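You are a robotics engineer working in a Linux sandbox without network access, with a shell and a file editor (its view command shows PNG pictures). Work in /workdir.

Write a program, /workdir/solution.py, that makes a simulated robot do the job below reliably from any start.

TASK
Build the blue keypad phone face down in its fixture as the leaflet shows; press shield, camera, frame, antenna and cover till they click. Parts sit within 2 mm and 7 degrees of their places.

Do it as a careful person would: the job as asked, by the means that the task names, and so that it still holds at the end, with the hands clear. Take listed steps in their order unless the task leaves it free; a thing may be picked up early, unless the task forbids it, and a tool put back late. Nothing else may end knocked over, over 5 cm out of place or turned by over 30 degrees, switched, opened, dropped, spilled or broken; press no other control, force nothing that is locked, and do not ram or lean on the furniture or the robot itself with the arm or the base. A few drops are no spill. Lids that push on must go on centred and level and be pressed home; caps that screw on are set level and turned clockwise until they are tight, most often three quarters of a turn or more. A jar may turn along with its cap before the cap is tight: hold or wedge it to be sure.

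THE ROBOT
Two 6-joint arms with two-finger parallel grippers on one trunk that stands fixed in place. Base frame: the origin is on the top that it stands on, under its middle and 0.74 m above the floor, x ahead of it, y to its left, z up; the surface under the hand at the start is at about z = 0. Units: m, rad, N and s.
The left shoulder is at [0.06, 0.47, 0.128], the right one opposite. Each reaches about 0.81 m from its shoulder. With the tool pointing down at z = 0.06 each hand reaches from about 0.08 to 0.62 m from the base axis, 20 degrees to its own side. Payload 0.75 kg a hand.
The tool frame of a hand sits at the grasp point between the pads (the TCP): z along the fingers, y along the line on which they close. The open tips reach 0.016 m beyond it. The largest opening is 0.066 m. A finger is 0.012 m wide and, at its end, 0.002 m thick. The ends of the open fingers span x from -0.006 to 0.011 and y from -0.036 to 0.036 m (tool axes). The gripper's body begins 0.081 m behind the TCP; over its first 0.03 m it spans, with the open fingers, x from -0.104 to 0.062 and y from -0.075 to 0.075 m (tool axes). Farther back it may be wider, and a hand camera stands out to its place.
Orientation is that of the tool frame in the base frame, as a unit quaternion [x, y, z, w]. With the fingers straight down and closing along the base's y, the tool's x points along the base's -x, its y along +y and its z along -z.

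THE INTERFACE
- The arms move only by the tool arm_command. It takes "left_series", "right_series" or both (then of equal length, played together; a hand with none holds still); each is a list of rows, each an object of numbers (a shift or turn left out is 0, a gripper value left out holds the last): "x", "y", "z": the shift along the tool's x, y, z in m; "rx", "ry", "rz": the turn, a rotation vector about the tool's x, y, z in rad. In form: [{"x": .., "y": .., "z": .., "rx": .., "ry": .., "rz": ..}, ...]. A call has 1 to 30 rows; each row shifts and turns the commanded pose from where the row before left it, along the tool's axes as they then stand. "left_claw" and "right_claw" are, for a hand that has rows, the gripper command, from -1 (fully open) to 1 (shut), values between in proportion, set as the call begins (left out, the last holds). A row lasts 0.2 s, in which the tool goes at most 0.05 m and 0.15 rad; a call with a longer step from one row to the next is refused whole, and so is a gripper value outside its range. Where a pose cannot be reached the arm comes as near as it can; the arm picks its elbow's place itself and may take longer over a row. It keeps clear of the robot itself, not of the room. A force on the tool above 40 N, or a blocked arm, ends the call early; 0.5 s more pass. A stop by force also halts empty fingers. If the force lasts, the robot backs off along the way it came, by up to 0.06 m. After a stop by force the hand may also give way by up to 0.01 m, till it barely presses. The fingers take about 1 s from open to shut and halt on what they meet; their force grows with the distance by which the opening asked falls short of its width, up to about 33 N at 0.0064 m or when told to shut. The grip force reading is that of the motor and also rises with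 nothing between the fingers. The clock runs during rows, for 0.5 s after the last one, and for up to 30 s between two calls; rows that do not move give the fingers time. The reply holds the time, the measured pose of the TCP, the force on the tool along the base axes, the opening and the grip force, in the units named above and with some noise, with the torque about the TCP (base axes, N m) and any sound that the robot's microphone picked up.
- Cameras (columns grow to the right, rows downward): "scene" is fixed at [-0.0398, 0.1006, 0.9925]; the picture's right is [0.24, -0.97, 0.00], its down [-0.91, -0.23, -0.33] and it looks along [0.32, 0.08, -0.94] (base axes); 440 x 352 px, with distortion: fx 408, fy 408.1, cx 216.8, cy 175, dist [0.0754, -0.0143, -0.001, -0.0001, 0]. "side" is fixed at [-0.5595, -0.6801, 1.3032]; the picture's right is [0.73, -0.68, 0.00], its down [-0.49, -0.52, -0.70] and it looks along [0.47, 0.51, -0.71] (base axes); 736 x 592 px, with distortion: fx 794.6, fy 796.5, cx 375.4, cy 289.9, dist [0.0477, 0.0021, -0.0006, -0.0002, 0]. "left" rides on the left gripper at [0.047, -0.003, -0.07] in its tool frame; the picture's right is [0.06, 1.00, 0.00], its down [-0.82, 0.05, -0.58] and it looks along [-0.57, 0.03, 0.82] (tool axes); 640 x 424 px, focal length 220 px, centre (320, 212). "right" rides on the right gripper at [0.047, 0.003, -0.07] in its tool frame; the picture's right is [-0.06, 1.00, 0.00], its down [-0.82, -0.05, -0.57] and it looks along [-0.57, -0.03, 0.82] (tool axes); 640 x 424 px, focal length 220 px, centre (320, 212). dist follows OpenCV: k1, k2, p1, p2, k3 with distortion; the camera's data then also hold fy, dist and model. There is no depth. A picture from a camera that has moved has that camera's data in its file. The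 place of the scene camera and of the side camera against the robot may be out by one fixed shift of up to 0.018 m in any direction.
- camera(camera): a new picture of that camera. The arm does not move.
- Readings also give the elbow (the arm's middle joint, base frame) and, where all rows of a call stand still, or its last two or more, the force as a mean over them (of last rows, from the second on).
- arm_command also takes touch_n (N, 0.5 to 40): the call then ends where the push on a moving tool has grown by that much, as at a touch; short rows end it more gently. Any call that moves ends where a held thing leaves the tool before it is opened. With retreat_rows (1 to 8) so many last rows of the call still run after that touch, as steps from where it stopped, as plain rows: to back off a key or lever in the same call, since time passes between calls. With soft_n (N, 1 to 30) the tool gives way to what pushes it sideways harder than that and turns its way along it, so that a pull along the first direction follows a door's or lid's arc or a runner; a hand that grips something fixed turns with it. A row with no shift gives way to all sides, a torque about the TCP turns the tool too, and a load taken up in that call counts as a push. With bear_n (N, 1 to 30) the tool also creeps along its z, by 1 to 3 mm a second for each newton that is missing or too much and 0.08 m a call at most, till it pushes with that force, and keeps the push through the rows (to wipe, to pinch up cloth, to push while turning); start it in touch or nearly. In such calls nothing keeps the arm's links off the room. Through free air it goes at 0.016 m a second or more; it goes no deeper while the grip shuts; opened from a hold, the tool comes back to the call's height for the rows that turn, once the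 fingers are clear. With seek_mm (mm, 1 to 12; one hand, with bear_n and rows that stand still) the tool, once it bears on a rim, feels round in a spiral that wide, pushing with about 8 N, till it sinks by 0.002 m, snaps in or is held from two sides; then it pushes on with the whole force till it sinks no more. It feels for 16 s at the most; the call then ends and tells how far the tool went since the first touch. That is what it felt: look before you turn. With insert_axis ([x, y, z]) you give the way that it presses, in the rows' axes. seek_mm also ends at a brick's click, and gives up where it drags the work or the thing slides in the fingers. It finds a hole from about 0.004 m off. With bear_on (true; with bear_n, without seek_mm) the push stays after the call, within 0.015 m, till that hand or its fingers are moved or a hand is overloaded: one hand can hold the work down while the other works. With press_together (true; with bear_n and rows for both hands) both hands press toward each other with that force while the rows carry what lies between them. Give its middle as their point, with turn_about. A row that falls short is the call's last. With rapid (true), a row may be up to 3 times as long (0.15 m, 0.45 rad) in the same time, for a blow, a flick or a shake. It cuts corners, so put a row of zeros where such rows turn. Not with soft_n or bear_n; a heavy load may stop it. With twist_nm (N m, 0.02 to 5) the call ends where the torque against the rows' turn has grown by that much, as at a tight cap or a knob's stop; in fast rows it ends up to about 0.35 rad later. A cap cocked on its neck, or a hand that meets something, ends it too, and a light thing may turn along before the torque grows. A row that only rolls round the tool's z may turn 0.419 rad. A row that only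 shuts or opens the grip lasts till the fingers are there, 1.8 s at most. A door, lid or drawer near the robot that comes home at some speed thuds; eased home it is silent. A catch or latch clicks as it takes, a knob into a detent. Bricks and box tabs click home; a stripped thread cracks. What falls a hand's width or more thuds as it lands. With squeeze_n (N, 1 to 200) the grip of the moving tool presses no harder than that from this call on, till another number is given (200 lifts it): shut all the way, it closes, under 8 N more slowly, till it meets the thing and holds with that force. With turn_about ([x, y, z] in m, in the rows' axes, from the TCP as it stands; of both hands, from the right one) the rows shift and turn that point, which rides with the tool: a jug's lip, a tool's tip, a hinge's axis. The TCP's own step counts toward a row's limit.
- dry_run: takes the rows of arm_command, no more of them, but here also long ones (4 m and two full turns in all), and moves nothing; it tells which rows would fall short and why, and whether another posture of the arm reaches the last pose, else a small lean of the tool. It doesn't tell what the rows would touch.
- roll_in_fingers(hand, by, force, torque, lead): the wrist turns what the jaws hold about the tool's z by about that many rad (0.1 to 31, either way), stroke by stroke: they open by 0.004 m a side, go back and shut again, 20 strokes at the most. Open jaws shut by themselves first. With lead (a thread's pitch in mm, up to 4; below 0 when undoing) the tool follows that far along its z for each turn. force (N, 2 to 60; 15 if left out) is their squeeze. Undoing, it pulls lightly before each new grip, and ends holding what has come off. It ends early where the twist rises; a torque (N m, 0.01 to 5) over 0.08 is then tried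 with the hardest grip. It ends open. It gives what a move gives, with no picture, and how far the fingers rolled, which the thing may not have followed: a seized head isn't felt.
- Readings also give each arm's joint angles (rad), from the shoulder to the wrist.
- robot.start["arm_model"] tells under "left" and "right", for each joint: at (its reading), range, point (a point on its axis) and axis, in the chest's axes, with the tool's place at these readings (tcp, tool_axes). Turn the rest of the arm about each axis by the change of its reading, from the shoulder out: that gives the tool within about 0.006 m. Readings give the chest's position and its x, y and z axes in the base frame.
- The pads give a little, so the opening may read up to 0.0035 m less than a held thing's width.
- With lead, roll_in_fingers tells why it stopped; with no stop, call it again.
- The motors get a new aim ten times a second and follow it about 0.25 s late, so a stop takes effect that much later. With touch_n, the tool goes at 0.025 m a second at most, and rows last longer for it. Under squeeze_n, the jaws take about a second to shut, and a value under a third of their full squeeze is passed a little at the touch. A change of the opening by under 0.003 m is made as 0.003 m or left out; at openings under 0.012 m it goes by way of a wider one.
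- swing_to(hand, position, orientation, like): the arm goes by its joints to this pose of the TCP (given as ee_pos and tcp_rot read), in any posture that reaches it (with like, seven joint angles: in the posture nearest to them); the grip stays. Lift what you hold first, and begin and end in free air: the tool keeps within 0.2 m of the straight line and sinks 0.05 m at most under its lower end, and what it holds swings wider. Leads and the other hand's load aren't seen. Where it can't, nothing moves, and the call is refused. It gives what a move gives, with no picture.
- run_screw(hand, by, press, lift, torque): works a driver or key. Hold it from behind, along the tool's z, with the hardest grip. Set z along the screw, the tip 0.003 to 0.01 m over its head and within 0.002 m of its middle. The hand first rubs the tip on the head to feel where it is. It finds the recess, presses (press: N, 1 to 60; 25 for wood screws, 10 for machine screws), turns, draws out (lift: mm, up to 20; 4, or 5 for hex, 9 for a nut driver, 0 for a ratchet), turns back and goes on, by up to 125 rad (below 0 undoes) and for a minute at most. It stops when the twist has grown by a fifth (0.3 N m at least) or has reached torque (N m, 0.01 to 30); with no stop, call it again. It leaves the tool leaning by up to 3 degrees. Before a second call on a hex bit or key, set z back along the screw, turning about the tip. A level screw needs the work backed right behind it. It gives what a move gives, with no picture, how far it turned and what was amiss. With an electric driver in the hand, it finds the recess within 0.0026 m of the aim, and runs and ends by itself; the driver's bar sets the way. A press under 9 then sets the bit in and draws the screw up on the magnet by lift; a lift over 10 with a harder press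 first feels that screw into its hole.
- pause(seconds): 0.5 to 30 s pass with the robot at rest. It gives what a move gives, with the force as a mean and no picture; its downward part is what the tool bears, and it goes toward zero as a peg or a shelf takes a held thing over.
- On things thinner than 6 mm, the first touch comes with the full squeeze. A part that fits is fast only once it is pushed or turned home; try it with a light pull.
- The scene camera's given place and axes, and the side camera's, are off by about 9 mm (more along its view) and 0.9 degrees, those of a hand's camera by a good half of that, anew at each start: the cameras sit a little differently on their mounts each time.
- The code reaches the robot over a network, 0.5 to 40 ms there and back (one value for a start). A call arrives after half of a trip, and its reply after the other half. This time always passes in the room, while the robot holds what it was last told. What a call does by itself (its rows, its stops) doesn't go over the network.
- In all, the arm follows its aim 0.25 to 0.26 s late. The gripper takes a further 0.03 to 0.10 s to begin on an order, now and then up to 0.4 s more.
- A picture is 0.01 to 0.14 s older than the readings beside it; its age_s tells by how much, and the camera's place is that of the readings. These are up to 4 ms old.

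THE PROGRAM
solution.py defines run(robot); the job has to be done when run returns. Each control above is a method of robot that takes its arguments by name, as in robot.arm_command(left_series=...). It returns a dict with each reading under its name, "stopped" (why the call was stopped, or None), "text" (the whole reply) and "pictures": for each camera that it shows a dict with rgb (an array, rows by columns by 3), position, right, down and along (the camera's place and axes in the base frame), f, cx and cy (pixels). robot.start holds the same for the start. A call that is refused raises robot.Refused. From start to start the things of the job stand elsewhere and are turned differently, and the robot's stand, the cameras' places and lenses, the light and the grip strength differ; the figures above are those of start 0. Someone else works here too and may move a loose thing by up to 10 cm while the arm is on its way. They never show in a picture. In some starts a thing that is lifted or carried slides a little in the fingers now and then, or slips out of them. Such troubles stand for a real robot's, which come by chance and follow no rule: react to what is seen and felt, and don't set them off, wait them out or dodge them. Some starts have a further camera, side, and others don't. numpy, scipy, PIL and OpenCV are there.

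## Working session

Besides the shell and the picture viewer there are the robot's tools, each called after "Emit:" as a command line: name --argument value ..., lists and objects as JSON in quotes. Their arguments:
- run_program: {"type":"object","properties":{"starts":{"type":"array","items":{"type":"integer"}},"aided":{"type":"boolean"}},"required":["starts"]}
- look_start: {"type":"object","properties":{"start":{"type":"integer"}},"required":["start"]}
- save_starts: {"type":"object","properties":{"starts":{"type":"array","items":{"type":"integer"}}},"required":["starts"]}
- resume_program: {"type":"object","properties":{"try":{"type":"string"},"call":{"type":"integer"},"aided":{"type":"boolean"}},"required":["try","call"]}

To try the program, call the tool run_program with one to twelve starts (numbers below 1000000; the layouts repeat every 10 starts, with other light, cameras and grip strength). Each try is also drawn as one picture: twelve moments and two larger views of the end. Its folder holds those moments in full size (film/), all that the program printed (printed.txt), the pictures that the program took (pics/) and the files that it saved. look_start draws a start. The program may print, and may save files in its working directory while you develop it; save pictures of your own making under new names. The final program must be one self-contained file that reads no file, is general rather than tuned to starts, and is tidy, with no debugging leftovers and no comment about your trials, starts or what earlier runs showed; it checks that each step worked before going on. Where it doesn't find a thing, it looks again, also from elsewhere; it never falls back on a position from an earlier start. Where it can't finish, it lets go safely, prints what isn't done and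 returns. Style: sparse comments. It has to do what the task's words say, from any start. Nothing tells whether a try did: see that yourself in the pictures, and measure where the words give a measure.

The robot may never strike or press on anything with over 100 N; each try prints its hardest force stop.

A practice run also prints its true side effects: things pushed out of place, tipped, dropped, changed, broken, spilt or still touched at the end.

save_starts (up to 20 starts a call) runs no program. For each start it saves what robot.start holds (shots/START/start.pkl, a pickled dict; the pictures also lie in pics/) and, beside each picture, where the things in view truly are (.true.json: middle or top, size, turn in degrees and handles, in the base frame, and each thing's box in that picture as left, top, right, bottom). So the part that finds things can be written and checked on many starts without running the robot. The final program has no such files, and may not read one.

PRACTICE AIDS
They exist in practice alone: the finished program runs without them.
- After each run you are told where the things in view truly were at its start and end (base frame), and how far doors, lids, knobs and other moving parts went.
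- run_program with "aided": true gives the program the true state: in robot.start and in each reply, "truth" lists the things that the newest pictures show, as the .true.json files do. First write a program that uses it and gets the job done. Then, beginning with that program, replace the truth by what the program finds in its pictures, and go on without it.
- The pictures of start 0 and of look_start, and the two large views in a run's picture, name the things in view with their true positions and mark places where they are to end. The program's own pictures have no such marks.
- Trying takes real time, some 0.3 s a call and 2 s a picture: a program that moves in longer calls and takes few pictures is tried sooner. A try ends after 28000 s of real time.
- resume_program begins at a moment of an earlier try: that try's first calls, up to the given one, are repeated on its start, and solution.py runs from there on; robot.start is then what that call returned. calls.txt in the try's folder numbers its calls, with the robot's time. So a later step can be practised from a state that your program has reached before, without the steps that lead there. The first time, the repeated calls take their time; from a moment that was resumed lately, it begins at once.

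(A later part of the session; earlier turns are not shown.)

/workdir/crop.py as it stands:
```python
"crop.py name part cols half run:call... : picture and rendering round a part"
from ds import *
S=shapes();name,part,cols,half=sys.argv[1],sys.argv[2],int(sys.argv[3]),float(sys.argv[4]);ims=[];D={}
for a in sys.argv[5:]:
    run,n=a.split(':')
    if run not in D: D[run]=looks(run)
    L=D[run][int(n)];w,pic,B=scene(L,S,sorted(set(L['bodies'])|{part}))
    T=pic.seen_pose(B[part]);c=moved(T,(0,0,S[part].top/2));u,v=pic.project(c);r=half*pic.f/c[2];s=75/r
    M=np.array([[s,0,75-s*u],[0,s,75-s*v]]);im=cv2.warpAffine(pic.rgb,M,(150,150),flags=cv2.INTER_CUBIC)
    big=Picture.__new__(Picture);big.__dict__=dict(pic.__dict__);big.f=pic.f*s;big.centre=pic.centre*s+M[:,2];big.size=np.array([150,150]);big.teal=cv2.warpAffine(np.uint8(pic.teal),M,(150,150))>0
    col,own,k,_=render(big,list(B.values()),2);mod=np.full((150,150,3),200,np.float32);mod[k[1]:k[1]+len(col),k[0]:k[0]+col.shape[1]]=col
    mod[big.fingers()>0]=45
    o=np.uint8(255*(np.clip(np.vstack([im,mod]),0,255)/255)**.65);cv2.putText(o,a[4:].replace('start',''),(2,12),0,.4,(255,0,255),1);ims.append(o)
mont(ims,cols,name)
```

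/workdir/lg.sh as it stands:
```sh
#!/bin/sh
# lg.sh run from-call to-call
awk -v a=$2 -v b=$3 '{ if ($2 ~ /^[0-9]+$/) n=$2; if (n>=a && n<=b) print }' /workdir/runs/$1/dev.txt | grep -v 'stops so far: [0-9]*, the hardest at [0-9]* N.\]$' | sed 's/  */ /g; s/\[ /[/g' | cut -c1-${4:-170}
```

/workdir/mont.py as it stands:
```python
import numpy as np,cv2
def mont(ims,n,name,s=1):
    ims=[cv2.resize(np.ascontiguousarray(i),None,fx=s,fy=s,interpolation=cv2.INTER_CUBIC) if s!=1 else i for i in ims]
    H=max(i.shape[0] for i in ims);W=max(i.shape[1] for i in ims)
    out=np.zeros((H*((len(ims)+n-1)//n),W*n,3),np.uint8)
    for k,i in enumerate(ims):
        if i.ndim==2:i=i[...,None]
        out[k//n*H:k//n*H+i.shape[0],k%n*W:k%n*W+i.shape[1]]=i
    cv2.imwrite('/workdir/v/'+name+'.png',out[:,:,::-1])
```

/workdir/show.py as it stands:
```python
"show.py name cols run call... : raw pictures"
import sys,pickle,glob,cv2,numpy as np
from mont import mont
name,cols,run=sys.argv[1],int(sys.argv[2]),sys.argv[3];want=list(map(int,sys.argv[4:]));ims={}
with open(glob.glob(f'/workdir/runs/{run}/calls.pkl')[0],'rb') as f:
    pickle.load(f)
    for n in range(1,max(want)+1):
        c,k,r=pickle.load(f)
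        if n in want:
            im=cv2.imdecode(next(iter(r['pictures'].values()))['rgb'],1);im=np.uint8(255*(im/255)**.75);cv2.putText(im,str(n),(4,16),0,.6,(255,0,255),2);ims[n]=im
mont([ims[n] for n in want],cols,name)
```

Emit:
run_program --starts '[50,52,54,55,160,261,364,465,572,677,783,899]'

```text
start 50: the program ran to its end; ended at 804 s after 586 calls; force stops 0; side effects: none; picture: runs/033_start50/film.png
truly, at the start (base frame, m): front shell middle [0.216, 0.339, 0.018], turned -75.0 degrees; green main board middle [0.298, 0.358, 0.015], turned -79.0 degrees; display module middle [0.109, 0.008, 0.015], turned -88.0 degrees; key sheet middle [0.108, -0.084, 0.016], turned -94.0 degrees; earpiece middle [0.178, 0.021, 0.015], turned -91.0 degrees; microphone middle [0.177, -0.023, 0.015], turned -91.0 degrees; ringer speaker middle [0.238, 0.016, 0.016], turned -91.0 degrees; vibration motor middle [0.237, -0.04, 0.016], turned -91.0 degrees; torch lamp middle [0.236, -0.09, 0.016], turned -91.0 degrees; white battery middle [0.306, -0.073, 0.016], turned -88.0 degrees; shield can middle [0.176, -0.073, 0.015], turned -87.0 degrees; camera module middle [0.175, -0.121, 0.018], turned -91.0 degrees; inner frame middle [0.38, 0.377, 0.011], turned -76.0 degrees; antenna block middle [0.308, 0.015, 0.016], turned -94.0 degrees; back cover middle [0.462, 0.396, 0.011], turned -78.0 degrees; parts board middle [0.211, -0.045, 0.007], turned -91.0 degrees
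truly, at the end (base frame, m): front shell middle [0.31, 0.17, 0.013], turned -90.0 degrees; green main board middle [0.31, 0.17, 0.016], turned -90.0 degrees; display module middle [0.31, 0.14, 0.012], turned -90.0 degrees; key sheet middle [0.31, 0.196, 0.011], turned -90.0 degrees; earpiece middle [0.31, 0.111, 0.012], turned -90.0 degrees; microphone middle [0.31, 0.23, 0.012], turned -90.0 degrees; ringer speaker middle [0.297, 0.141, 0.023], turned -91.0 degrees; vibration motor middle [0.324, 0.141, 0.022], turned -90.0 degrees; torch lamp middle [0.326, 0.112, 0.023], turned -90.0 degrees; white battery middle [0.31, 0.187, 0.023], turned -90.0 degrees; shield can middle [0.31, 0.154, 0.017], turned -90.0 degrees; camera module middle [0.31, 0.121, 0.021], turned -90.0 degrees; inner frame middle [0.31, 0.17, 0.018], turned -90.0 degrees; antenna block middle [0.31, 0.227, 0.023], turned -90.0 degrees; back cover middle [0.31, 0.17, 0.025], turned -90.0 degrees; brown mailer left front ear middle [0.222, -0.43, 0.002], turned to -0.0 degrees (shut 90.0, open 0.0)
truly, parts that move: brown mailer left wall top turns from 90 (shut) to 0 (open) degrees: 0 at the start, 0 to 0 on the way, 0 at the end; brown mailer left inner wall turns from 90 (shut) to 0 (open) degrees: 0 at the start, 0 to 0 on the way, 0 at the end; brown mailer left front ear turns from 90 (shut) to 0 (open) degrees: -0 at the start, -0 to -0 on the way, -0 at the end
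The phone is built.

start 52: the program ran to its end; ended at 1397 s after 993 calls; force stops 0; side effects: none; picture: runs/033_start52/film.png
truly, at the start (base frame, m): front shell middle [0.231, 0.444, 0.018], turned -89.0 degrees; green main board middle [0.315, 0.442, 0.015], turned -93.0 degrees; display module middle [0.159, -0.067, 0.015], turned -74.0 degrees; key sheet middle [0.18, -0.156, 0.016], turned -80.0 degrees; earpiece middle [0.222, -0.038, 0.015], turned -77.0 degrees; microphone middle [0.232, -0.081, 0.015], turned -77.0 degrees; ringer speaker middle [0.281, -0.028, 0.016], turned -77.0 degrees; vibration motor middle [0.294, -0.082, 0.016], turned -77.0 degrees; torch lamp middle [0.305, -0.131, 0.016], turned -77.0 degrees; white battery middle [0.369, -0.098, 0.016], turned -74.0 degrees; shield can middle [0.243, -0.129, 0.015], turned -73.0 degrees; camera module middle [0.254, -0.176, 0.018], turned -77.0 degrees; inner frame middle [0.399, 0.441, 0.011], turned -90.0 degrees; antenna block middle [0.349, -0.012, 0.016], turned -80.0 degrees; back cover middle [0.483, 0.439, 0.011], turned -92.0 degrees; brown mailer left back ear middle [0.394, -0.43, 0.002], turned to 0.0 degrees (shut 90.0, open 0.0)
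truly, at the end (base frame, m): front shell middle [0.31, 0.17, 0.013], turned -90.0 degrees; green main board middle [0.311, 0.17, 0.016], turned -90.0 degrees; display module middle [0.311, 0.141, 0.012], turned -90.0 degrees; key sheet middle [0.311, 0.197, 0.011], turned -90.0 degrees; earpiece middle [0.31, 0.112, 0.012], turned -91.0 degrees; microphone middle [0.311, 0.23, 0.012], turned -90.0 degrees; ringer speaker middle [0.298, 0.142, 0.023], turned -98.0 degrees; vibration motor middle [0.325, 0.141, 0.023], turned -89.0 degrees; torch lamp middle [0.327, 0.113, 0.023], turned -90.0 degrees; white battery middle [0.31, 0.187, 0.023], turned -90.0 degrees; shield can middle [0.311, 0.154, 0.017], turned -91.0 degrees; camera module middle [0.311, 0.121, 0.021], turned 90.0 degrees; inner frame middle [0.31, 0.17, 0.018], turned -90.0 degrees; antenna block middle [0.31, 0.227, 0.023], turned -90.0 degrees; back cover middle [0.31, 0.17, 0.025], turned -90.0 degrees; brown mailer left wall top middle [0.308, -0.387, 0.002], turned to 0.0 degrees (shut 90.0, open 0.0)
truly, parts that move: brown mailer left back ear turns from 90 (shut) to 0 (open) degrees: 0 at the start, 0 to 0 on the way, 0 at the end; brown mailer left wall top turns from 90 (shut) to 0 (open) degrees: 0 at the start, 0 to 0 on the way, 0 at the end
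the camera is not in its seat: looking for it
the camera is not where it was: looking for it
the inner frame is not where it was: looking for it
The phone is built.

start 54: the program ran to its end; ended at 1083 s after 774 calls; force stops 0; side effects: none; picture: runs/033_start54/film.png
truly, at the start (base frame, m): front shell middle [0.231, 0.371, 0.018], turned -83.0 degrees; green main board middle [0.315, 0.379, 0.015], turned -87.0 degrees; display module middle [0.227, -0.057, 0.015], turned -82.0 degrees; key sheet middle [0.235, -0.149, 0.016], turned -88.0 degrees; earpiece middle [0.293, -0.037, 0.015], turned -85.0 degrees; microphone middle [0.297, -0.081, 0.015], turned -85.0 degrees; ringer speaker middle [0.353, -0.035, 0.016], turned -85.0 degrees; vibration motor middle [0.359, -0.091, 0.016], turned -85.0 degrees; torch lamp middle [0.363, -0.141, 0.016], turned -85.0 degrees; white battery middle [0.431, -0.117, 0.016], turned -82.0 degrees; shield can middle [0.302, -0.13, 0.015], turned -81.0 degrees; camera module middle [0.306, -0.178, 0.018], turned -85.0 degrees; inner frame middle [0.398, 0.387, 0.011], turned -84.0 degrees; antenna block middle [0.423, -0.029, 0.016], turned -88.0 degrees; back cover middle [0.482, 0.395, 0.011], turned -86.0 degrees; parts board middle [0.333, -0.099, 0.007], turned -85.0 degrees
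truly, at the end (base frame, m): front shell middle [0.31, 0.17, 0.013], turned -90.0 degrees; green main board middle [0.311, 0.17, 0.016], turned -90.0 degrees; display module middle [0.311, 0.14, 0.012], turned -90.0 degrees; key sheet middle [0.311, 0.196, 0.011], turned -90.0 degrees; ringer speaker middle [0.298, 0.141, 0.023], turned -81.0 degrees; vibration motor middle [0.324, 0.142, 0.023], turned -90.0 degrees; torch lamp middle [0.326, 0.113, 0.023], turned -90.0 degrees; white battery middle [0.311, 0.187, 0.023], turned -90.0 degrees; shield can middle [0.311, 0.154, 0.017], turned -90.0 degrees; camera module middle [0.311, 0.121, 0.021], turned -90.0 degrees; inner frame middle [0.31, 0.17, 0.018], turned -90.0 degrees; antenna block middle [0.31, 0.227, 0.023], turned -90.0 degrees; back cover middle [0.31, 0.17, 0.025], turned -90.0 degrees; brown mailer left wall top middle [0.308, -0.387, 0.002], turned to 0.0 degrees (shut 90.0, open 0.0); brown mailer left inner wall middle [0.308, -0.354, 0.002], turned to 0.0 degrees (shut 90.0, open 0.0); brown mailer left outer wall middle [0.308, -0.421, 0.002], turned to -0.0 degrees (shut 90.0, open 0.0)
truly, parts that move: brown mailer left wall top turns from 90 (shut) to 0 (open) degrees: 0 at the start, 0 to 0 on the way, 0 at the end; brown mailer left outer wall turns from 90 (shut) to 0 (open) degrees: -0 at the start, -0 to -0 on the way, -0 at the end; brown mailer left inner wall turns from 90 (shut) to 0 (open) degrees: 0 at the start, 0 to 0 on the way, 0 at the end; brown mailer left front ear turns from 90 (shut) to 0 (open) degrees: -0 at the start, -0 to -0 on the way, -0 at the end
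the display slipped out of the fingers: looking for it
The phone is built.

start 55: the program ran to its end; ended at 889 s after 648 calls; force stops 0; side effects: none; picture: runs/033_start55/film.png
truly, at the start (base frame, m): front shell middle [0.222, 0.368, 0.018], turned -97.0 degrees; green main board middle [0.305, 0.355, 0.015], turned -101.0 degrees; display module middle [0.246, 0.024, 0.015], turned -90.0 degrees; key sheet middle [0.24, -0.068, 0.016], turned -96.0 degrees; earpiece middle [0.314, 0.034, 0.015], turned -93.0 degrees; microphone middle [0.312, -0.01, 0.015], turned -93.0 degrees; ringer speaker middle [0.374, 0.026, 0.016], turned -93.0 degrees; vibration motor middle [0.371, -0.03, 0.016], turned -93.0 degrees; torch lamp middle [0.368, -0.08, 0.016], turned -93.0 degrees; white battery middle [0.439, -0.066, 0.016], turned -90.0 degrees; shield can middle [0.309, -0.06, 0.015], turned -89.0 degrees; camera module middle [0.306, -0.108, 0.018], turned -93.0 degrees; inner frame middle [0.388, 0.342, 0.011], turned -98.0 degrees; antenna block middle [0.444, 0.022, 0.016], turned -96.0 degrees; back cover middle [0.471, 0.329, 0.011], turned -100.0 degrees; parts board middle [0.345, -0.034, 0.007], turned -93.0 degrees
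truly, at the end (base frame, m): front shell middle [0.31, 0.17, 0.013], turned -90.0 degrees; green main board middle [0.31, 0.171, 0.016], turned -90.0 degrees; display module middle [0.31, 0.14, 0.012], turned -90.0 degrees; key sheet middle [0.31, 0.196, 0.011], turned -90.0 degrees; earpiece middle [0.31, 0.111, 0.012], turned -90.0 degrees; microphone middle [0.31, 0.23, 0.012], turned -90.0 degrees; ringer speaker middle [0.297, 0.141, 0.023], turned -90.0 degrees; vibration motor middle [0.324, 0.141, 0.022], turned -89.0 degrees; torch lamp middle [0.325, 0.112, 0.023], turned -90.0 degrees; white battery middle [0.31, 0.187, 0.023], turned -90.0 degrees; shield can middle [0.31, 0.155, 0.017], turned -90.0 degrees; camera module middle [0.31, 0.122, 0.021], turned -90.0 degrees; inner frame middle [0.31, 0.17, 0.018], turned -90.0 degrees; antenna block middle [0.31, 0.227, 0.023], turned -90.0 degrees; back cover middle [0.31, 0.17, 0.025], turned -90.0 degrees; parts board middle [0.347, 0.348, 0.007], turned -99.0 degrees
truly, parts that move: brown mailer left wall top turns from 90 (shut) to 0 (open) degrees: 0 at the start, 0 to 0 on the way, 0 at the end; brown mailer left front ear turns from 90 (shut) to 0 (open) degrees: -0 at the start, -0 to -0 on the way, -0 at the end
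The phone is built.

start 160: the program ran to its end; ended at 919 s after 655 calls; force stops 0; side effects: none; picture: runs/033_start160/film.png
truly, at the start (base frame, m): front shell middle [0.216, 0.339, 0.018], turned -75.0 degrees; green main board middle [0.298, 0.358, 0.015], turned -79.0 degrees; display module middle [0.109, 0.008, 0.015], turned -88.0 degrees; key sheet middle [0.108, -0.084, 0.016], turned -94.0 degrees; earpiece middle [0.178, 0.021, 0.015], turned -91.0 degrees; microphone middle [0.177, -0.023, 0.015], turned -91.0 degrees; ringer speaker middle [0.238, 0.016, 0.016], turned -91.0 degrees; vibration motor middle [0.237, -0.04, 0.016], turned -91.0 degrees; torch lamp middle [0.236, -0.09, 0.016], turned -91.0 degrees; white battery middle [0.306, -0.073, 0.016], turned -88.0 degrees; shield can middle [0.176, -0.073, 0.015], turned -87.0 degrees; camera module middle [0.175, -0.121, 0.018], turned -91.0 degrees; inner frame middle [0.38, 0.377, 0.011], turned -76.0 degrees; antenna block middle [0.308, 0.015, 0.016], turned -94.0 degrees; back cover middle [0.462, 0.396, 0.011], turned -78.0 degrees; parts board middle [0.211, -0.045, 0.007], turned -91.0 degrees
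truly, at the end (base frame, m): front shell middle [0.31, 0.17, 0.013], turned -90.0 degrees; green main board middle [0.31, 0.17, 0.016], turned -90.0 degrees; display module middle [0.309, 0.14, 0.012], turned -90.0 degrees; key sheet middle [0.31, 0.196, 0.011], turned -90.0 degrees; earpiece middle [0.31, 0.111, 0.012], turned -90.0 degrees; microphone middle [0.31, 0.23, 0.012], turned -90.0 degrees; ringer speaker middle [0.297, 0.142, 0.023], turned -90.0 degrees; vibration motor middle [0.324, 0.142, 0.023], turned -90.0 degrees; torch lamp middle [0.326, 0.112, 0.023], turned -90.0 degrees; white battery middle [0.31, 0.187, 0.023], turned -90.0 degrees; shield can middle [0.31, 0.154, 0.017], turned -90.0 degrees; camera module middle [0.31, 0.121, 0.021], turned -90.0 degrees; inner frame middle [0.31, 0.17, 0.018], turned -90.0 degrees; antenna block middle [0.31, 0.227, 0.023], turned -90.0 degrees; back cover middle [0.31, 0.17, 0.025], turned -90.0 degrees; brown mailer left wall top middle [0.308, -0.387, 0.002], turned to 0.0 degrees (shut 90.0, open 0.0)
truly, parts that move: brown mailer left wall top turns from 90 (shut) to 0 (open) degrees: 0 at the start, 0 to 0 on the way, 0 at the end; brown mailer left inner wall turns from 90 (shut) to 0 (open) degrees: 0 at the start, 0 to 0 on the way, 0 at the end; brown mailer left front ear turns from 90 (shut) to 0 (open) degrees: -0 at the start, -0 to -0 on the way, -0 at the end
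the battery slipped out of the fingers: looking for it
The phone is built.

start 261: the program ran to its end; ended at 896 s after 668 calls; force stops 0; side effects: none; picture: runs/033_start261/film.png
truly, at the start (base frame, m): front shell middle [0.211, 0.334, 0.018], turned -67.0 degrees; green main board middle [0.289, 0.365, 0.015], turned -71.0 degrees; display module middle [0.226, -0.075, 0.015], turned -57.0 degrees; key sheet middle [0.272, -0.154, 0.016], turned -63.0 degrees; earpiece middle [0.278, -0.029, 0.015], turned -60.0 degrees; microphone middle [0.3, -0.067, 0.015], turned -60.0 degrees; ringer speaker middle [0.332, -0.002, 0.016], turned -60.0 degrees; vibration motor middle [0.36, -0.051, 0.016], turned -60.0 degrees; torch lamp middle [0.385, -0.094, 0.016], turned -60.0 degrees; white battery middle [0.437, -0.043, 0.016], turned -57.0 degrees; shield can middle [0.325, -0.11, 0.015], turned -56.0 degrees; camera module middle [0.349, -0.152, 0.018], turned -60.0 degrees; inner frame middle [0.367, 0.395, 0.011], turned -68.0 degrees; antenna block middle [0.393, 0.033, 0.016], turned -63.0 degrees; back cover middle [0.446, 0.425, 0.011], turned -70.0 degrees; parts board middle [0.34, -0.069, 0.007], turned -60.0 degrees
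truly, at the end (base frame, m): front shell middle [0.31, 0.17, 0.013], turned -90.0 degrees; green main board middle [0.311, 0.17, 0.016], turned -90.0 degrees; display module middle [0.311, 0.141, 0.012], turned -90.0 degrees; key sheet middle [0.31, 0.196, 0.011], turned -90.0 degrees; earpiece middle [0.311, 0.111, 0.012], turned -90.0 degrees; microphone middle [0.31, 0.23, 0.012], turned -90.0 degrees; ringer speaker middle [0.298, 0.142, 0.023], turned -90.0 degrees; vibration motor middle [0.324, 0.142, 0.023], turned -89.0 degrees; torch lamp middle [0.327, 0.112, 0.023], turned -90.0 degrees; white battery middle [0.31, 0.188, 0.023], turned -90.0 degrees; shield can middle [0.31, 0.154, 0.017], turned -91.0 degrees; camera module middle [0.31, 0.121, 0.021], turned -90.0 degrees; inner frame middle [0.31, 0.17, 0.018], turned -90.0 degrees; antenna block middle [0.31, 0.227, 0.023], turned -90.0 degrees; back cover middle [0.31, 0.17, 0.025], turned -90.0 degrees; brown mailer left front ear middle [0.222, -0.43, 0.002], turned to -0.0 degrees (shut 90.0, open 0.0)
truly, parts that move: brown mailer left wall top turns from 90 (shut) to 0 (open) degrees: 0 at the start, 0 to 0 on the way, 0 at the end; brown mailer left front ear turns from 90 (shut) to 0 (open) degrees: -0 at the start, -0 to -0 on the way, -0 at the end
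The phone is built.

start 364: the program ran to its end; ended at 1037 s after 761 calls; force stops 0; side effects: none; picture: runs/033_start364/film.png
truly, at the start (base frame, m): front shell middle [0.231, 0.371, 0.018], turned -83.0 degrees; green main board middle [0.315, 0.379, 0.015], turned -87.0 degrees; display module middle [0.227, -0.057, 0.015], turned -82.0 degrees; key sheet middle [0.235, -0.149, 0.016], turned -88.0 degrees; earpiece middle [0.293, -0.037, 0.015], turned -85.0 degrees; microphone middle [0.297, -0.081, 0.015], turned -85.0 degrees; ringer speaker middle [0.353, -0.035, 0.016], turned -85.0 degrees; vibration motor middle [0.359, -0.091, 0.016], turned -85.0 degrees; torch lamp middle [0.363, -0.141, 0.016], turned -85.0 degrees; white battery middle [0.431, -0.117, 0.016], turned -82.0 degrees; shield can middle [0.302, -0.13, 0.015], turned -81.0 degrees; camera module middle [0.306, -0.178, 0.018], turned -85.0 degrees; inner frame middle [0.398, 0.387, 0.011], turned -84.0 degrees; antenna block middle [0.423, -0.029, 0.016], turned -88.0 degrees; back cover middle [0.482, 0.395, 0.011], turned -86.0 degrees; parts board middle [0.333, -0.099, 0.007], turned -85.0 degrees
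truly, at the end (base frame, m): front shell middle [0.31, 0.17, 0.013], turned -90.0 degrees; green main board middle [0.31, 0.17, 0.016], turned -90.0 degrees; display module middle [0.311, 0.14, 0.012], turned -90.0 degrees; key sheet middle [0.31, 0.196, 0.011], turned -90.0 degrees; earpiece middle [0.31, 0.111, 0.012], turned -90.0 degrees; microphone middle [0.31, 0.23, 0.012], turned -90.0 degrees; ringer speaker middle [0.298, 0.141, 0.023], turned -91.0 degrees; vibration motor middle [0.324, 0.141, 0.023], turned -91.0 degrees; torch lamp middle [0.326, 0.112, 0.023], turned -90.0 degrees; white battery middle [0.31, 0.187, 0.023], turned -90.0 degrees; shield can middle [0.31, 0.154, 0.017], turned -90.0 degrees; camera module middle [0.311, 0.121, 0.021], turned -90.0 degrees; inner frame middle [0.31, 0.17, 0.018], turned -90.0 degrees; antenna block middle [0.31, 0.227, 0.023], turned -90.0 degrees; back cover middle [0.31, 0.17, 0.025], turned -90.0 degrees; brown mailer left wall top middle [0.308, -0.387, 0.002], turned to 0.0 degrees (shut 90.0, open 0.0)
truly, parts that move: brown mailer left wall top turns from 90 (shut) to 0 (open) degrees: 0 at the start, 0 to 0 on the way, 0 at the end; brown mailer left inner wall turns from 90 (shut) to 0 (open) degrees: 0 at the start, 0 to 0 on the way, 0 at the end
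The phone is built.

start 465: the program ran to its end; ended at 837 s after 596 calls; force stops 0; side effects: none; picture: runs/033_start465/film.png
truly, at the start (base frame, m): front shell middle [0.222, 0.368, 0.018], turned -97.0 degrees; green main board middle [0.305, 0.355, 0.015], turned -101.0 degrees; display module middle [0.246, 0.024, 0.015], turned -90.0 degrees; key sheet middle [0.24, -0.068, 0.016], turned -96.0 degrees; earpiece middle [0.314, 0.034, 0.015], turned -93.0 degrees; microphone middle [0.312, -0.01, 0.015], turned -93.0 degrees; ringer speaker middle [0.374, 0.026, 0.016], turned -93.0 degrees; vibration motor middle [0.371, -0.03, 0.016], turned -93.0 degrees; torch lamp middle [0.368, -0.08, 0.016], turned -93.0 degrees; white battery middle [0.439, -0.066, 0.016], turned -90.0 degrees; shield can middle [0.309, -0.06, 0.015], turned -89.0 degrees; camera module middle [0.306, -0.108, 0.018], turned -93.0 degrees; inner frame middle [0.388, 0.342, 0.011], turned -98.0 degrees; antenna block middle [0.444, 0.022, 0.016], turned -96.0 degrees; back cover middle [0.471, 0.329, 0.011], turned -100.0 degrees; parts board middle [0.345, -0.034, 0.007], turned -93.0 degrees
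truly, at the end (base frame, m): front shell middle [0.31, 0.17, 0.013], turned -90.0 degrees; green main board middle [0.31, 0.171, 0.016], turned -90.0 degrees; display module middle [0.31, 0.141, 0.012], turned -90.0 degrees; key sheet middle [0.31, 0.197, 0.011], turned -90.0 degrees; earpiece middle [0.31, 0.112, 0.012], turned -90.0 degrees; microphone middle [0.31, 0.231, 0.012], turned -90.0 degrees; ringer speaker middle [0.297, 0.142, 0.023], turned -89.0 degrees; vibration motor middle [0.324, 0.141, 0.023], turned -87.0 degrees; torch lamp middle [0.326, 0.112, 0.023], turned -89.0 degrees; white battery middle [0.31, 0.187, 0.023], turned -90.0 degrees; shield can middle [0.31, 0.155, 0.017], turned -89.0 degrees; camera module middle [0.31, 0.122, 0.021], turned -90.0 degrees; inner frame middle [0.31, 0.17, 0.018], turned -90.0 degrees; antenna block middle [0.31, 0.227, 0.023], turned -90.0 degrees; back cover middle [0.31, 0.17, 0.025], turned -90.0 degrees; brown mailer left front ear middle [0.222, -0.43, 0.002], turned to -0.0 degrees (shut 90.0, open 0.0)
truly, parts that move: brown mailer left wall top turns from 90 (shut) to 0 (open) degrees: 0 at the start, 0 to 0 on the way, 0 at the end; brown mailer left front ear turns from 90 (shut) to 0 (open) degrees: -0 at the start, -0 to -0 on the way, -0 at the end
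The phone is built.

start 572: the program ran to its end; ended at 1045 s after 776 calls; force stops 0; side effects: none; picture: runs/033_start572/film.png
truly, at the start (base frame, m): front shell middle [0.231, 0.444, 0.018], turned -89.0 degrees; green main board middle [0.315, 0.442, 0.015], turned -93.0 degrees; display module middle [0.159, -0.067, 0.015], turned -74.0 degrees; key sheet middle [0.18, -0.156, 0.016], turned -80.0 degrees; earpiece middle [0.222, -0.038, 0.015], turned -77.0 degrees; microphone middle [0.232, -0.081, 0.015], turned -77.0 degrees; ringer speaker middle [0.281, -0.028, 0.016], turned -77.0 degrees; vibration motor middle [0.294, -0.083, 0.016], turned -77.0 degrees; torch lamp middle [0.305, -0.131, 0.016], turned -77.0 degrees; white battery middle [0.369, -0.098, 0.016], turned -74.0 degrees; shield can middle [0.243, -0.129, 0.015], turned -73.0 degrees; camera module middle [0.254, -0.176, 0.018], turned -77.0 degrees; inner frame middle [0.399, 0.441, 0.011], turned -90.0 degrees; antenna block middle [0.349, -0.012, 0.016], turned -80.0 degrees; back cover middle [0.483, 0.439, 0.011], turned -92.0 degrees; parts board middle [0.27, -0.094, 0.007], turned -77.0 degrees
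truly, at the end (base frame, m): front shell middle [0.31, 0.17, 0.013], turned -90.0 degrees; green main board middle [0.31, 0.17, 0.016], turned -90.0 degrees; display module middle [0.31, 0.14, 0.012], turned -90.0 degrees; key sheet middle [0.31, 0.196, 0.011], turned -90.0 degrees; white battery middle [0.31, 0.187, 0.023], turned -90.0 degrees; camera module middle [0.31, 0.121, 0.021], turned -90.0 degrees; inner frame middle [0.31, 0.17, 0.018], turned -90.0 degrees; antenna block middle [0.31, 0.227, 0.023], turned -90.0 degrees; back cover middle [0.31, 0.17, 0.025], turned -90.0 degrees; brown mailer left wall top middle [0.308, -0.387, 0.002], turned to 0.0 degrees (shut 90.0, open 0.0); brown mailer left front ear middle [0.222, -0.43, 0.002], turned to -0.0 degrees (shut 90.0, open 0.0); brown mailer left outer wall middle [0.308, -0.421, 0.002], turned to -0.0 degrees (shut 90.0, open 0.0); brown mailer left inner wall middle [0.308, -0.354, 0.002], turned to 0.0 degrees (shut 90.0, open 0.0); parts board middle [0.357, 0.442, 0.007], turned -91.0 degrees; brown mailer left back ear middle [0.394, -0.43, 0.002], turned to 0.0 degrees (shut 90.0, open 0.0); brown mailer front wall middle [0.221, -0.55, 0.002], turned to 0.0 degrees (shut 90.0, open 0.0)
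truly, parts that move: brown mailer left wall top turns from 90 (shut) to 0 (open) degrees: 0 at the start, 0 to 0 on the way, 0 at the end; brown mailer left front ear turns from 90 (shut) to 0 (open) degrees: -0 at the start, -0 to -0 on the way, -0 at the end; brown mailer left outer wall turns from 90 (shut) to 0 (open) degrees: -0 at the start, -0 to -0 on the way, -0 at the end; brown mailer left inner wall turns from 90 (shut) to 0 (open) degrees: 0 at the start, 0 to 0 on the way, 0 at the end; brown mailer left back ear turns from 90 (shut) to 0 (open) degrees: 0 at the start, 0 to 0 on the way, 0 at the end; brown mailer front wall turns from 90 (shut) to 0 (open) degrees: 0 at the start, 0 to 0 on the way, 0 at the end
the key sheet slipped out of the fingers: looking for it
The phone is built.

start 677: the program ran to its end; ended at 941 s after 709 calls; force stops 0; side effects: none; picture: runs/033_start677/film.png
truly, at the start (base frame, m): front shell middle [0.22, 0.421, 0.018], turned -89.0 degrees; green main board middle [0.304, 0.42, 0.015], turned -93.0 degrees; display module middle [0.179, -0.046, 0.015], turned -90.0 degrees; key sheet middle [0.174, -0.138, 0.016], turned -96.0 degrees; earpiece middle [0.248, -0.036, 0.015], turned -93.0 degrees; microphone middle [0.245, -0.08, 0.015], turned -93.0 degrees; ringer speaker middle [0.307, -0.043, 0.016], turned -93.0 degrees; vibration motor middle [0.304, -0.099, 0.016], turned -93.0 degrees; torch lamp middle [0.302, -0.149, 0.016], turned -93.0 degrees; white battery middle [0.373, -0.135, 0.016], turned -90.0 degrees; shield can middle [0.243, -0.13, 0.015], turned -89.0 degrees; camera module middle [0.24, -0.178, 0.018], turned -93.0 degrees; inner frame middle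 [0.388, 0.419, 0.011], turned -90.0 degrees; antenna block middle [0.377, -0.047, 0.016], turned -96.0 degrees; back cover middle [0.472, 0.418, 0.011], turned -92.0 degrees; parts board middle [0.278, -0.104, 0.007], turned -93.0 degrees
truly, at the end (base frame, m): front shell middle [0.31, 0.17, 0.013], turned -90.0 degrees; green main board middle [0.309, 0.17, 0.016], turned -90.0 degrees; display module middle [0.309, 0.14, 0.012], turned -90.0 degrees; key sheet middle [0.31, 0.196, 0.011], turned -90.0 degrees; earpiece middle [0.31, 0.111, 0.012], turned -90.0 degrees; microphone middle [0.31, 0.23, 0.012], turned -90.0 degrees; ringer speaker middle [0.297, 0.141, 0.023], turned -91.0 degrees; vibration motor middle [0.324, 0.141, 0.023], turned -90.0 degrees; torch lamp middle [0.326, 0.112, 0.023], turned -90.0 degrees; white battery middle [0.31, 0.187, 0.023], turned -90.0 degrees; shield can middle [0.309, 0.154, 0.017], turned -89.0 degrees; camera module middle [0.309, 0.121, 0.021], turned -89.0 degrees; inner frame middle [0.31, 0.17, 0.018], turned -90.0 degrees; antenna block middle [0.31, 0.226, 0.023], turned -90.0 degrees; back cover middle [0.31, 0.17, 0.025], turned -90.0 degrees; brown mailer left wall top middle [0.308, -0.387, 0.002], turned to 0.0 degrees (shut 90.0, open 0.0)
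truly, parts that move: brown mailer left wall top turns from 90 (shut) to 0 (open) degrees: 0 at the start, 0 to 0 on the way, 0 at the end; brown mailer left inner wall turns from 90 (shut) to 0 (open) degrees: 0 at the start, 0 to 0 on the way, 0 at the end
The phone is built.

start 783: the program ran to its end; ended at 936 s after 717 calls; force stops 0; side effects: none; picture: runs/033_start783/film.png
truly, at the start (base frame, m): front shell middle [0.22, 0.403, 0.018], turned -103.0 degrees; green main board middle [0.301, 0.381, 0.015], turned -107.0 degrees; display module middle [0.231, 0.047, 0.015], turned -113.0 degrees; key sheet middle [0.19, -0.036, 0.016], turned -119.0 degrees; earpiece middle [0.298, 0.029, 0.015], turned -116.0 degrees; microphone middle [0.279, -0.01, 0.015], turned -116.0 degrees; ringer speaker middle [0.35, 0.0, 0.016], turned -116.0 degrees; vibration motor middle [0.326, -0.051, 0.016], turned -116.0 degrees; torch lamp middle [0.304, -0.096, 0.016], turned -116.0 degrees; white battery middle [0.375, -0.11, 0.016], turned -113.0 degrees; shield can middle [0.257, -0.055, 0.015], turned -112.0 degrees; camera module middle [0.236, -0.098, 0.018], turned -116.0 degrees; inner frame middle [0.382, 0.359, 0.011], turned -104.0 degrees; antenna block middle [0.413, -0.031, 0.016], turned -119.0 degrees; back cover middle [0.463, 0.337, 0.011], turned -106.0 degrees; parts board middle [0.3, -0.045, 0.007], turned -116.0 degrees
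truly, at the end (base frame, m): front shell middle [0.31, 0.17, 0.013], turned -90.0 degrees; green main board middle [0.31, 0.17, 0.016], turned -90.0 degrees; display module middle [0.31, 0.14, 0.012], turned -90.0 degrees; key sheet middle [0.31, 0.196, 0.011], turned -90.0 degrees; earpiece middle [0.31, 0.111, 0.012], turned -90.0 degrees; microphone middle [0.31, 0.23, 0.012], turned -89.0 degrees; ringer speaker middle [0.297, 0.142, 0.023], turned -89.0 degrees; vibration motor middle [0.324, 0.141, 0.023], turned -91.0 degrees; torch lamp middle [0.326, 0.113, 0.023], turned -90.0 degrees; white battery middle [0.31, 0.187, 0.023], turned -90.0 degrees; shield can middle [0.31, 0.154, 0.017], turned -89.0 degrees; camera module middle [0.31, 0.121, 0.021], turned -90.0 degrees; inner frame middle [0.31, 0.17, 0.018], turned -90.0 degrees; antenna block middle [0.31, 0.227, 0.023], turned -90.0 degrees; back cover middle [0.31, 0.17, 0.025], turned -90.0 degrees; brown mailer left front ear middle [0.222, -0.43, 0.002], turned to -0.0 degrees (shut 90.0, open 0.0)
truly, parts that move: brown mailer left wall top turns from 90 (shut) to 0 (open) degrees: 0 at the start, 0 to 0 on the way, 0 at the end; brown mailer left inner wall turns from 90 (shut) to 0 (open) degrees: 0 at the start, 0 to 0 on the way, 0 at the end; brown mailer left front ear turns from 90 (shut) to 0 (open) degrees: -0 at the start, -0 to -0 on the way, -0 at the end
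the display slipped out of the fingers: looking for it
The phone is built.

start 899: the program ran to its end; ended at 1058 s after 755 calls; force stops 0; side effects: none; picture: runs/033_start899/film.png
truly, at the start (base frame, m): front shell middle [0.229, 0.43, 0.018], turned -96.0 degrees; green main board middle [0.312, 0.418, 0.015], turned -100.0 degrees; display module middle [0.224, -0.045, 0.015], turned -69.0 degrees; key sheet middle [0.253, -0.132, 0.016], turned -75.0 degrees; earpiece middle [0.284, -0.01, 0.015], turned -72.0 degrees; microphone middle [0.298, -0.052, 0.015], turned -72.0 degrees; ringer speaker middle [0.343, 0.005, 0.016], turned -72.0 degrees; vibration motor middle [0.36, -0.049, 0.016], turned -72.0 degrees; torch lamp middle [0.376, -0.096, 0.016], turned -72.0 degrees; white battery middle [0.437, -0.057, 0.016], turned -69.0 degrees; shield can middle [0.314, -0.1, 0.015], turned -68.0 degrees; camera module middle [0.329, -0.145, 0.018], turned -72.0 degrees; inner frame middle [0.396, 0.405, 0.011], turned -97.0 degrees; antenna block middle [0.409, 0.026, 0.016], turned -75.0 degrees; back cover middle [0.479, 0.393, 0.011], turned -99.0 degrees; parts board middle [0.337, -0.062, 0.007], turned -72.0 degrees
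truly, at the end (base frame, m): front shell middle [0.31, 0.17, 0.013], turned -90.0 degrees; green main board middle [0.31, 0.17, 0.016], turned -90.0 degrees; display module middle [0.31, 0.14, 0.012], turned -90.0 degrees; key sheet middle [0.31, 0.196, 0.011], turned -90.0 degrees; earpiece middle [0.31, 0.111, 0.012], turned -90.0 degrees; microphone middle [0.31, 0.23, 0.012], turned -90.0 degrees; ringer speaker middle [0.298, 0.141, 0.023], turned -89.0 degrees; vibration motor middle [0.324, 0.141, 0.023], turned -99.0 degrees; torch lamp middle [0.326, 0.113, 0.023], turned -90.0 degrees; white battery middle [0.31, 0.187, 0.023], turned -90.0 degrees; shield can middle [0.31, 0.154, 0.017], turned -90.0 degrees; camera module middle [0.31, 0.121, 0.021], turned -90.0 degrees; inner frame middle [0.31, 0.17, 0.018], turned -90.0 degrees; antenna block middle [0.31, 0.227, 0.023], turned -90.0 degrees; back cover middle [0.31, 0.17, 0.025], turned -90.0 degrees; brown mailer left wall top middle [0.308, -0.387, 0.002], turned to 0.0 degrees (shut 90.0, open 0.0)
truly, parts that move: brown mailer left wall top turns from 90 (shut) to 0 (open) degrees: 0 at the start, 0 to 0 on the way, 0 at the end; brown mailer left inner wall turns from 90 (shut) to 0 (open) degrees: 0 at the start, 0 to 0 on the way, 0 at the end
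the battery slipped out of the fingers: looking for it
the back cover slipped out of the fingers: looking for it
The phone is built.
```

```bash
cd /workdir; python -W ignore sm.py 033 '(PICK|PLAC|PRES)r? [5-9]|!|SEEK|NUDG|##' | sed -E 's/ true [^|#]*//g' | cut -c1-1100
```

```text
== 033_start160 The phone is built.
END 655 cpu 100
batter 475 | PICKr 1 m79,80,84 g[0.3 -1.3] | PLACr 1 m82,80 | PICK 2 m85,79,80,81 g[-0.1 -2.0] ##the battery slipped out of the fingers | SEEK@512 0.66(114 0.74(113 0.60(113 0.65(114 ##inspect 0.65 0.89/595 c0.65 [113.4 8. 12.7] -89 lean 0| PICK 1 m85,79,82 g[0.2 -2.6] | PLAC 3 m79,71,83,83 r[0 0.1 0.1] F-1 | SEAT  m85,86 [-0.3 0.1 -0.1 0 0 -0.1]
batter 602 | SEAT  m86,87 [-0.3 0.3 -0.1 0 0 -0.2] | PICK 1 m79,80,81 g[-1.4 -2.7] | PLAC 1 m75,81 r[0.4 0.4 -0.1] F-1 | SEAT  m73,74,72 [-0.3 0.9 0 -1.2 0.3 -0.7] ##not seated [-0.3 0.9 0. -1.2 0.3 -0.7] | NUDG 1 m79 | SEAT  m71,82 [0.1 -0.2 0 -0.2 0.1 -0.1] | PRES 1 m82 20N
== 033_start261 The phone is built.
END 668 cpu 88
== 033_start364 The phone is built.
END 761 cpu 100
main b 390 | SEAT  m68,68,68 [-0.8 -0.3 0.5 0.8 0.2 0] ##not seated [-0.8 -0.3 0.5 0.8 0.2 0. ] | PICK 1 m68,69,67 g[17.6 -1.6] | PLAC 1 m63,67 r[-0.2 0.2 0.3] F-2 | SEAT  m68,68 [-0.3 -0.2 0.3 0.2 0.1 0.1] | PICK 1 m73,71,68 g[-0.4 -2.8] | PLAC 2 m69,68,67 r[0 0.5 0.4] F-1 | SEAT  m81,80 [0.1 0 -0.4 0.1 0.1 0.1] | PRES 1 m67 20N
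== 033_start465 The phone is built.
END 596 cpu 83
== 033_start50 The phone is built.
END 586 cpu 81
batter 529 | SEAT  m82,81 [0.2 0.3 -0.3 0 0.1 -0.3] | PICK 1 m73,71,72 g[0.2 -3.0] | PLAC 2 m81,73,73 r[0.3 -0.3 0.5] F2 | SEAT  m67,69,67 [0.3 0.6 0.7 -1.2 0.7 0] ##not seated [ 0.3 0.6 0.6 -1.2 0.7 -0. ] | NUDG 1 m74 | SEAT  m73,74 [-0.2 -0.2 0 -0.2 0 0] | PRES 1 m76 14N
== 033_start52 The phone is built.
END 993 cpu 204
camera 433 | PICKr 1 m67,70,57 g[1.1 -2.3] | PLACr 1 m38,37 | PICK 2 m70,48,51,18 g[2.6 -2.6] | PLAC 1 m47,35 SLID[2.0 0.1 -6.7 0.1 0.6] r[-0.3 -0.3 0.4] F-2 | SEAT  m39,40,37 [-0.7 -0.1 -1.5 -1.2 6.3 0.1] ##the camera is not in its seat | SEEK@480 0.22(371 0.17(338 0.22(371 0.23(342 0.24(343 0.22(342 0.40(343 ##inspect 0.33 0.72/159 c0.33 [342.2 33.3 5.8] -157 lean 91| PICK  m24 g[-4.2 -36.1] ##the camera is not where it was | SEEK@498 0.30(342 0.35(342 0.24(342 0.23(342 0.44(343 0.30(342 0.23(342 0.24(342 0.43(343 ##inspect 0.35 0.72/169 c0.35 [342.3 33.4 5.9] -168 lean 91##inspect 0.38 0.76/167 c0.38 [342.1 33.4 5.9] -162 lean 91| PICK 5 m64,65,72,69,68,48,61 g[-5.1 -2.6] | PLAC 2 m74,72,37 r[24.1 -87.3 -13.9] F1 | SEEK@562 0.43(221 0.38(220 0.37(220 0.45(221 ##inspect 0.39 0.75/209 c0.39 [220.6 100.5 0.6] -54 lean 0| PICK 1 m60,36,24 g[1.0 -3.0] | PLAC 1 m53,39 r[0 0.2 -0.2] F-1 | SEAT  m63,61 [-0.1 0.2 0 0 0 -0.1] | PRES 2 m30,25 14N
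main b 613 | SEAT  m67,65 [-0.1 0 0.4 0.3 0.2 0] | PICK  m14 g[1.0 -35.9] ##the inner frame is not where it was | SEEK@621 0.67(368 0.57(368 0.65(368 0.53(368 ##inspect 0.58 0.72/1940 c0.58 [368.1 425.5 6.6] -87 lean 0 true
main b 629 | SEAT  m66,67 [-0.1 0 0.3 0.3 0.2 0] | PICK 1 m62,62,57 g[-0.4 -2.1] | PLAC 3 m63,60,59,58 r[0.6 -0.1 0.7] F2 | SEAT  m80,80,80 [0.7 -0.2 0 1.6 -1.0 -0.2] ##not seated [ 0.7 -0.2 0. 1.6 -1. -0.2] | NUDG 1 m57 | SEAT  m80,80 [-0.4 -0.7 -0.5 0.2 0.2 0.3] | PRES 1 m58 26N
== 033_start54 The phone is built.
END 774 cpu 116
displa 63 | PICK 1 m53,59,59 g[1.1 -0.9] ##the display slipped out of the fingers | SEEK@74 0.55(222 0.63(222 0.49(222 0.63(221 ##inspect 0.62 0.66/754 c0.62 [222.6 -59.1 13.7] -83 lean 0| PICK 3 m57,57,55,58,56 g[0.4 -0.7] | PLAC 1 m68,69 r[0.1 0.1 0.3] F-0 | SEAT  m85,85 [0 -0.2 -0.2 -0.1 0.1 0]
== 033_start55 The phone is built.
END 648 cpu 87
== 033_start572 The phone is built.
END 776 cpu 129
key sh 122 | PICKr 1 m78,78,78 g[-0.6 -2.7] | PLACr 1 m73,74 | PICK 1 m80,79,79 g[0.2 -2.1] | PLAC  m ##the key sheet slipped out of the fingers | SEEK@157 0.18(209 0.21(9 0.30(142 0.27(142 0.34(142 0.27(147 0.82(251 0.74(250 0.79(249 0.59(250 ##inspect 0.00 0.36/708 c0.28 [144.2 -48.4 2.3] -167 lean 3##inspect 0.70 0.87/1166 c0.70 [250.3 105.6 5.8] -90 lean 16| PICK 1 m88,83,78 g[0.1 -2.3] | PLAC 1 m77,86 r[0.1 0 2.2] F-1 | SEAT  m86,85 [-0.4 -0.1 0 -0.2 0.2 0]
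earpie 260 | PICK 1 m88,89,85 g[4.3 -1.2] | PLAC 1 m74,52 SLID[4.5 0.1 -3.0 0.4 0.3] r[0.4 -0.4 0.7] F-0 | SEAT  m55,55,58 [0.4 -1.5 1.1 -8.9 0.6 -1.8] ##not seated [ 0.4 -1.5 1.1 -8.9 0.6 -1.7] | NUDG 1 m32 | SEAT  m65,65 [-0.1 0.2 0 0 0 -0.1]
== 033_start677 The phone is built.
END 709 cpu 87
== 033_start783 The phone is built.
END 717 cpu 109
displa 107 | PICK 1 m54,56,52 g[-0.2 -0.9] | PLAC  m ##the display slipped out of the fingers | SEEK@119 0.46(307 0.73(304 0.74(303 0.67(305 ##inspect 0.70 0.77/762 c0.70 [303.4 127.3 14. ] -102 lean 14| PICK 1 m67,66,63 g[0 -1.7] | PLAC 2 m71,74,74 r[-0.2 0.5 0.7] F1 | SEAT  m84,84 [0 0.3 -0.1 -0.2 0.1 0.1]
== 033_start899 The phone is built.
END 755 cpu 179
batter 537 | PICKr 1 m83,79,82 g[0.6 -1.4] ##the battery slipped out of the fingers | SEEK@548 0.70(431 0.48(444 0.69(431 0.63(431 ##inspect 0.59 0.83/678 c0.59 [431.2 -56.9 12.6] -72 lean 0| PICKr 1 m79,82,83 g[0.9 -0.8] | PLACr 1 m79,80 | PICK 1 m73,75,71 g[1.7 -1.7] | PLAC 1 m58,61 r[-0.2 0.3 0.5] F-1 | SEAT  m85,83 [0.1 0.1 -0.3 0 0.1 0.2]
batter 651 | SEAT  m84,84 [-0.1 0 -0.4 0 0.1 -0.1] | PICK 2 m66,65,65,63 g[0.5 -2.5] | PLAC  m ##the back cover slipped out of the fingers | SEEK@669 0.04(453 0.04(436 0.06(361 0.32(344 0.29(362 0.27(366 0.23(376 0.28(338 0.27(297 0.24(354 0.03(395 0.41(295 0.27(301 0.30(267 0.24(324 0.16(245 0.27(254 0.21(248 0.38(317 0.42(318 0.38(319 0.36(317 ##inspect 0.00 0.33/968 c0.25 [362.5 293.8 2.5] -9 lean 0##inspect 0.00 0.34/1039 c0.26 [329.1 298.8 1.5] -9 lean 0##inspect 0.00 0.35/931 c0.27 [316.3 300.7 0.9] -9 lean 1##inspect 0.00 0.36/973 c0.26 [246.9 311.5 0.8] -9 lean 1##inspect 0.56 0.66/713 c0.56 [317.5 191. 22.4] -90 lean 14 true
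```

```bash
cd /workdir; ./lg.sh 033_start52 446 481 190 | grep -v -e sightings -e certain | sed -E 's/look ([0-9]+) (.).*(camera [0-9.]+\/[0-9]+).*/look \1 \2 \3/' | cut -c1-170 | head -64
```

```text
 look 446 r camera 0.38/45
 tips->part [1.21 -0.02 -2.35 0.48 0.16 -179.95] seat->part [193.59 -152.97 10.93 -0.48 -1.39 15.69] open 11.2 F [-0.8 -5.8 0.5]
 go 447 t=560 True [158.66 -66.56 26.37] [1. -1.38 -0.8 -0.07 -0. -0.15]
 go 448 t=561 True [158.66 -66.56 21.37] [-0.42 0.13 -0.3 -0.1 -0.06 -0.03]
 look 449 r camera 0.37/45
 tips->part [1.2 -0.02 -2.37 0.47 0.18 -179.98] seat->part [188.79 -151.47 2.63 -1.48 -0.82 15.91] open 11.2 F [2.4 5. -1.2]
 go 450 t=563 True [158.66 -66.52 16.09] [-0.41 0.47 0.25 0.07 -0.15 -0.01]
 settle 450 True 1 [-0.41 0.47 -0.05 -0.03 -0.19 -0.01] F [2.3 6.1 -1.6] sag [1.84 -15.96 -7.76 22.81 3.93 -12.11]
 release [188.78 -151.61 -2.11 -0.09 0.19 15.97] F [2.3 6.1 -1.6]
 grip 451 14.499999999999998 ->14.2 0.1
 go 452 t=565 True [158.23 -67.35 37.93] [-0.87 3.25 0.44 0.43 0.06 0.29]
 go 453 t=568 True [260. -390. 140.] [0.82 3.39 7.88 -0.35 -1.69 0.63]
 ! 454 None ['every row is in reach']
 choose left [0. 0. 3. 0. 0. 0.] 12.0 22.0 3.7
PICK 454 t=568 ['left', 'camera']
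 grip 455 22.0 ->22.0 0.1
 go 456 t=573 True [158.33 -65.37 47.33] [-4.38 -0.01 -4.14 0.13 0.93 -0.71]
 look 457 l camera 0.70/58
 tips->part [5.96 -0.38 -29.25 -0.17 -0.74 0.75] seat->part [189.52 -151.38 -2.07 -0.08 0.04 16.01] open 22.0 F [-0.4 3.5 1. ]
 go 458 t=575 True [158.23 -66.62 34.32] [2.29 2.64 -0.13 0.25 -0.09 0.18]
 go 459 t=576 True [158.23 -66.62 29.32] [-0.74 0.2 -2.45 -0.28 -0.03 0.09]
 look 460 l camera 0.48/70
 tips->part [1.23 -1.06 -12.7 -2.42 -1.2 -0.21] seat->part [189.53 -151.49 -2.11 -0.09 0.06 15.9 ] open 22.0 F [1.5 -9.8 -1.1]
 go 461 t=579 True [158.12 -66.64 34.27] [-0.42 1.08 0.39 0.25 0.16 -0.04]
 go 462 t=580 True [158.12 -66.64 29.27] [0.38 0.85 -0.21 0.02 0.17 -0.09]
 look 463 l camera 0.51/71
 tips->part [0.12 -1.44 -15.08 -2.7 -1.33 0.22] seat->part [189.52 -151.54 -2.14 -0.11 0.1 16.04] open 22.0 F [0.6 -9.9 -0.5]
 go 464 t=582 True [158.08 -66.64 16.63] [0.03 -0.21 0.29 -0.27 -0.21 0.11]
 settle 464 True 2 [0.03 -0.2 -0.01 -0.33 -0.24 0.11] F [0.8 -8.6 -0.9] sag [1.62 -18.12 7.56 13.91 -13.61 -1.23]
 grip 465 0 ->11.2 13.7
 look 466 l camera 0.18/50
 tips->part [2.61 0.03 -2.59 0.16 0.16 0.01] seat->part [190.13 -151.17 -2.11 -0.16 0.1 16.04] open 11.2 F [0.92 -6.98 -0.43]
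 go 467 t=585 True [157.68 -64.76 36.56] [1.22 -0.22 -0.26 -0.05 -0.32 -0.11]
PLACE 467 t=585 ['left', 'camera']
 go 468 t=588 True [306.85 127.61 39.09] [0.48 1.92 -0.73 0.31 -0.14 0.34]
 look 469 l camera 0.47/47
 tips->part [2.08 0.09 -6.68 0.1 0.67 -0.04] seat->part [-0.23 2.55 15.07 0.31 0.45 0.36] open 11.2 F [1.1 -1.8 1.1]
 go 470 t=590 True [306.49 127.13 33.17] [1.07 -1.29 1.83 -0.16 -0.35 0.24]
 go 471 t=592 True [306.49 127.13 28.17] [-0.26 -0.46 0.42 -0.01 -0.25 0.03]
 look 472 l camera 0.35/47
 tips->part [2.05 0.12 -6.73 0.08 0.64 -0.04] seat->part [-0.48 -0.65 5.44 0.05 1.34 0.05] open 11.2 F [2.4 -5.2 -0.7]
 go 473 t=593 True [306.49 127.06 22.91] [-0.31 -0.3 0.7 0.35 0.19 -0.24]
 settle 473 True 1 [-0.32 -0.3 0.4 0.34 0.09 -0.24] F [2.7 -4.4 -1.5] sag [1.9 -12.68 4.56 8.15 -7.9 -5.28]
 release [-0.33 -0.26 0.4 0.35 0.09 -0.24] F [2.7 -4.4 -1.5]
 grip 474 14.499999999999998 ->15.8 4.6
 go 475 t=596 True [305.81 128.24 45.41] [-0.63 0.6 0.77 0.17 -0.15 -0.03]
SEATED 475 t=596 ['camera']
 go 476 t=598 True [323.34 111.06 55.36] [0.49 0.48 0.35 0.17 0.02 0.03]
 grip 477 66 ->66.0 0.0
 go 479 t=601 True [302.76 103.57 55.36] [-0.41 -1.7 0.43 -0.06 -0.06 -0.51]
 look 480 l camera 0.39/127
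 tips->part [-18.85 -0.48 -41.83 -17.86 3.61 -19.55] seat->part [-0.71 -0.08 -1.29 -1.23 6.43 0.14] open 66.0 F [2.9 -4.5 -0.8]
 look 480 l camera 0.40/127
 tips->part [-18.25 -0.15 -40.69 -17.73 -2.95 -18.84] seat->part [-0.13 0.09 -0.07 -0. -0.01 -0.17] open 66.0 F [2.9 -4.5 -0.8]
 look 480 l camera 0.37/131
 tips->part [-18.84 -0.52 -41.97 -17.84 3.45 -19.52] seat->part [-0.67 -0.1 -1.46 -1.22 6.28 0.14] open 66.0 F [2.9 -4.5 -0.8]
# the camera is not in its seat
SEEK 480 t=601 ['camera']
 go 481 t=604 True [309.53 116.92 90.89] [0.91 0.28 3.28 0.17 -0.39 -0.08]
```

```bash
cd /workdir; python -W ignore crop.py a camera 7 22 033_start52:463 033_start52:466 033_start52:469 033_start52:472 033_start52:478 033_start52:480 2>&1 | tail -3; python show.py b 3 033_start52 466 469 472
```

```text
(no output)
```

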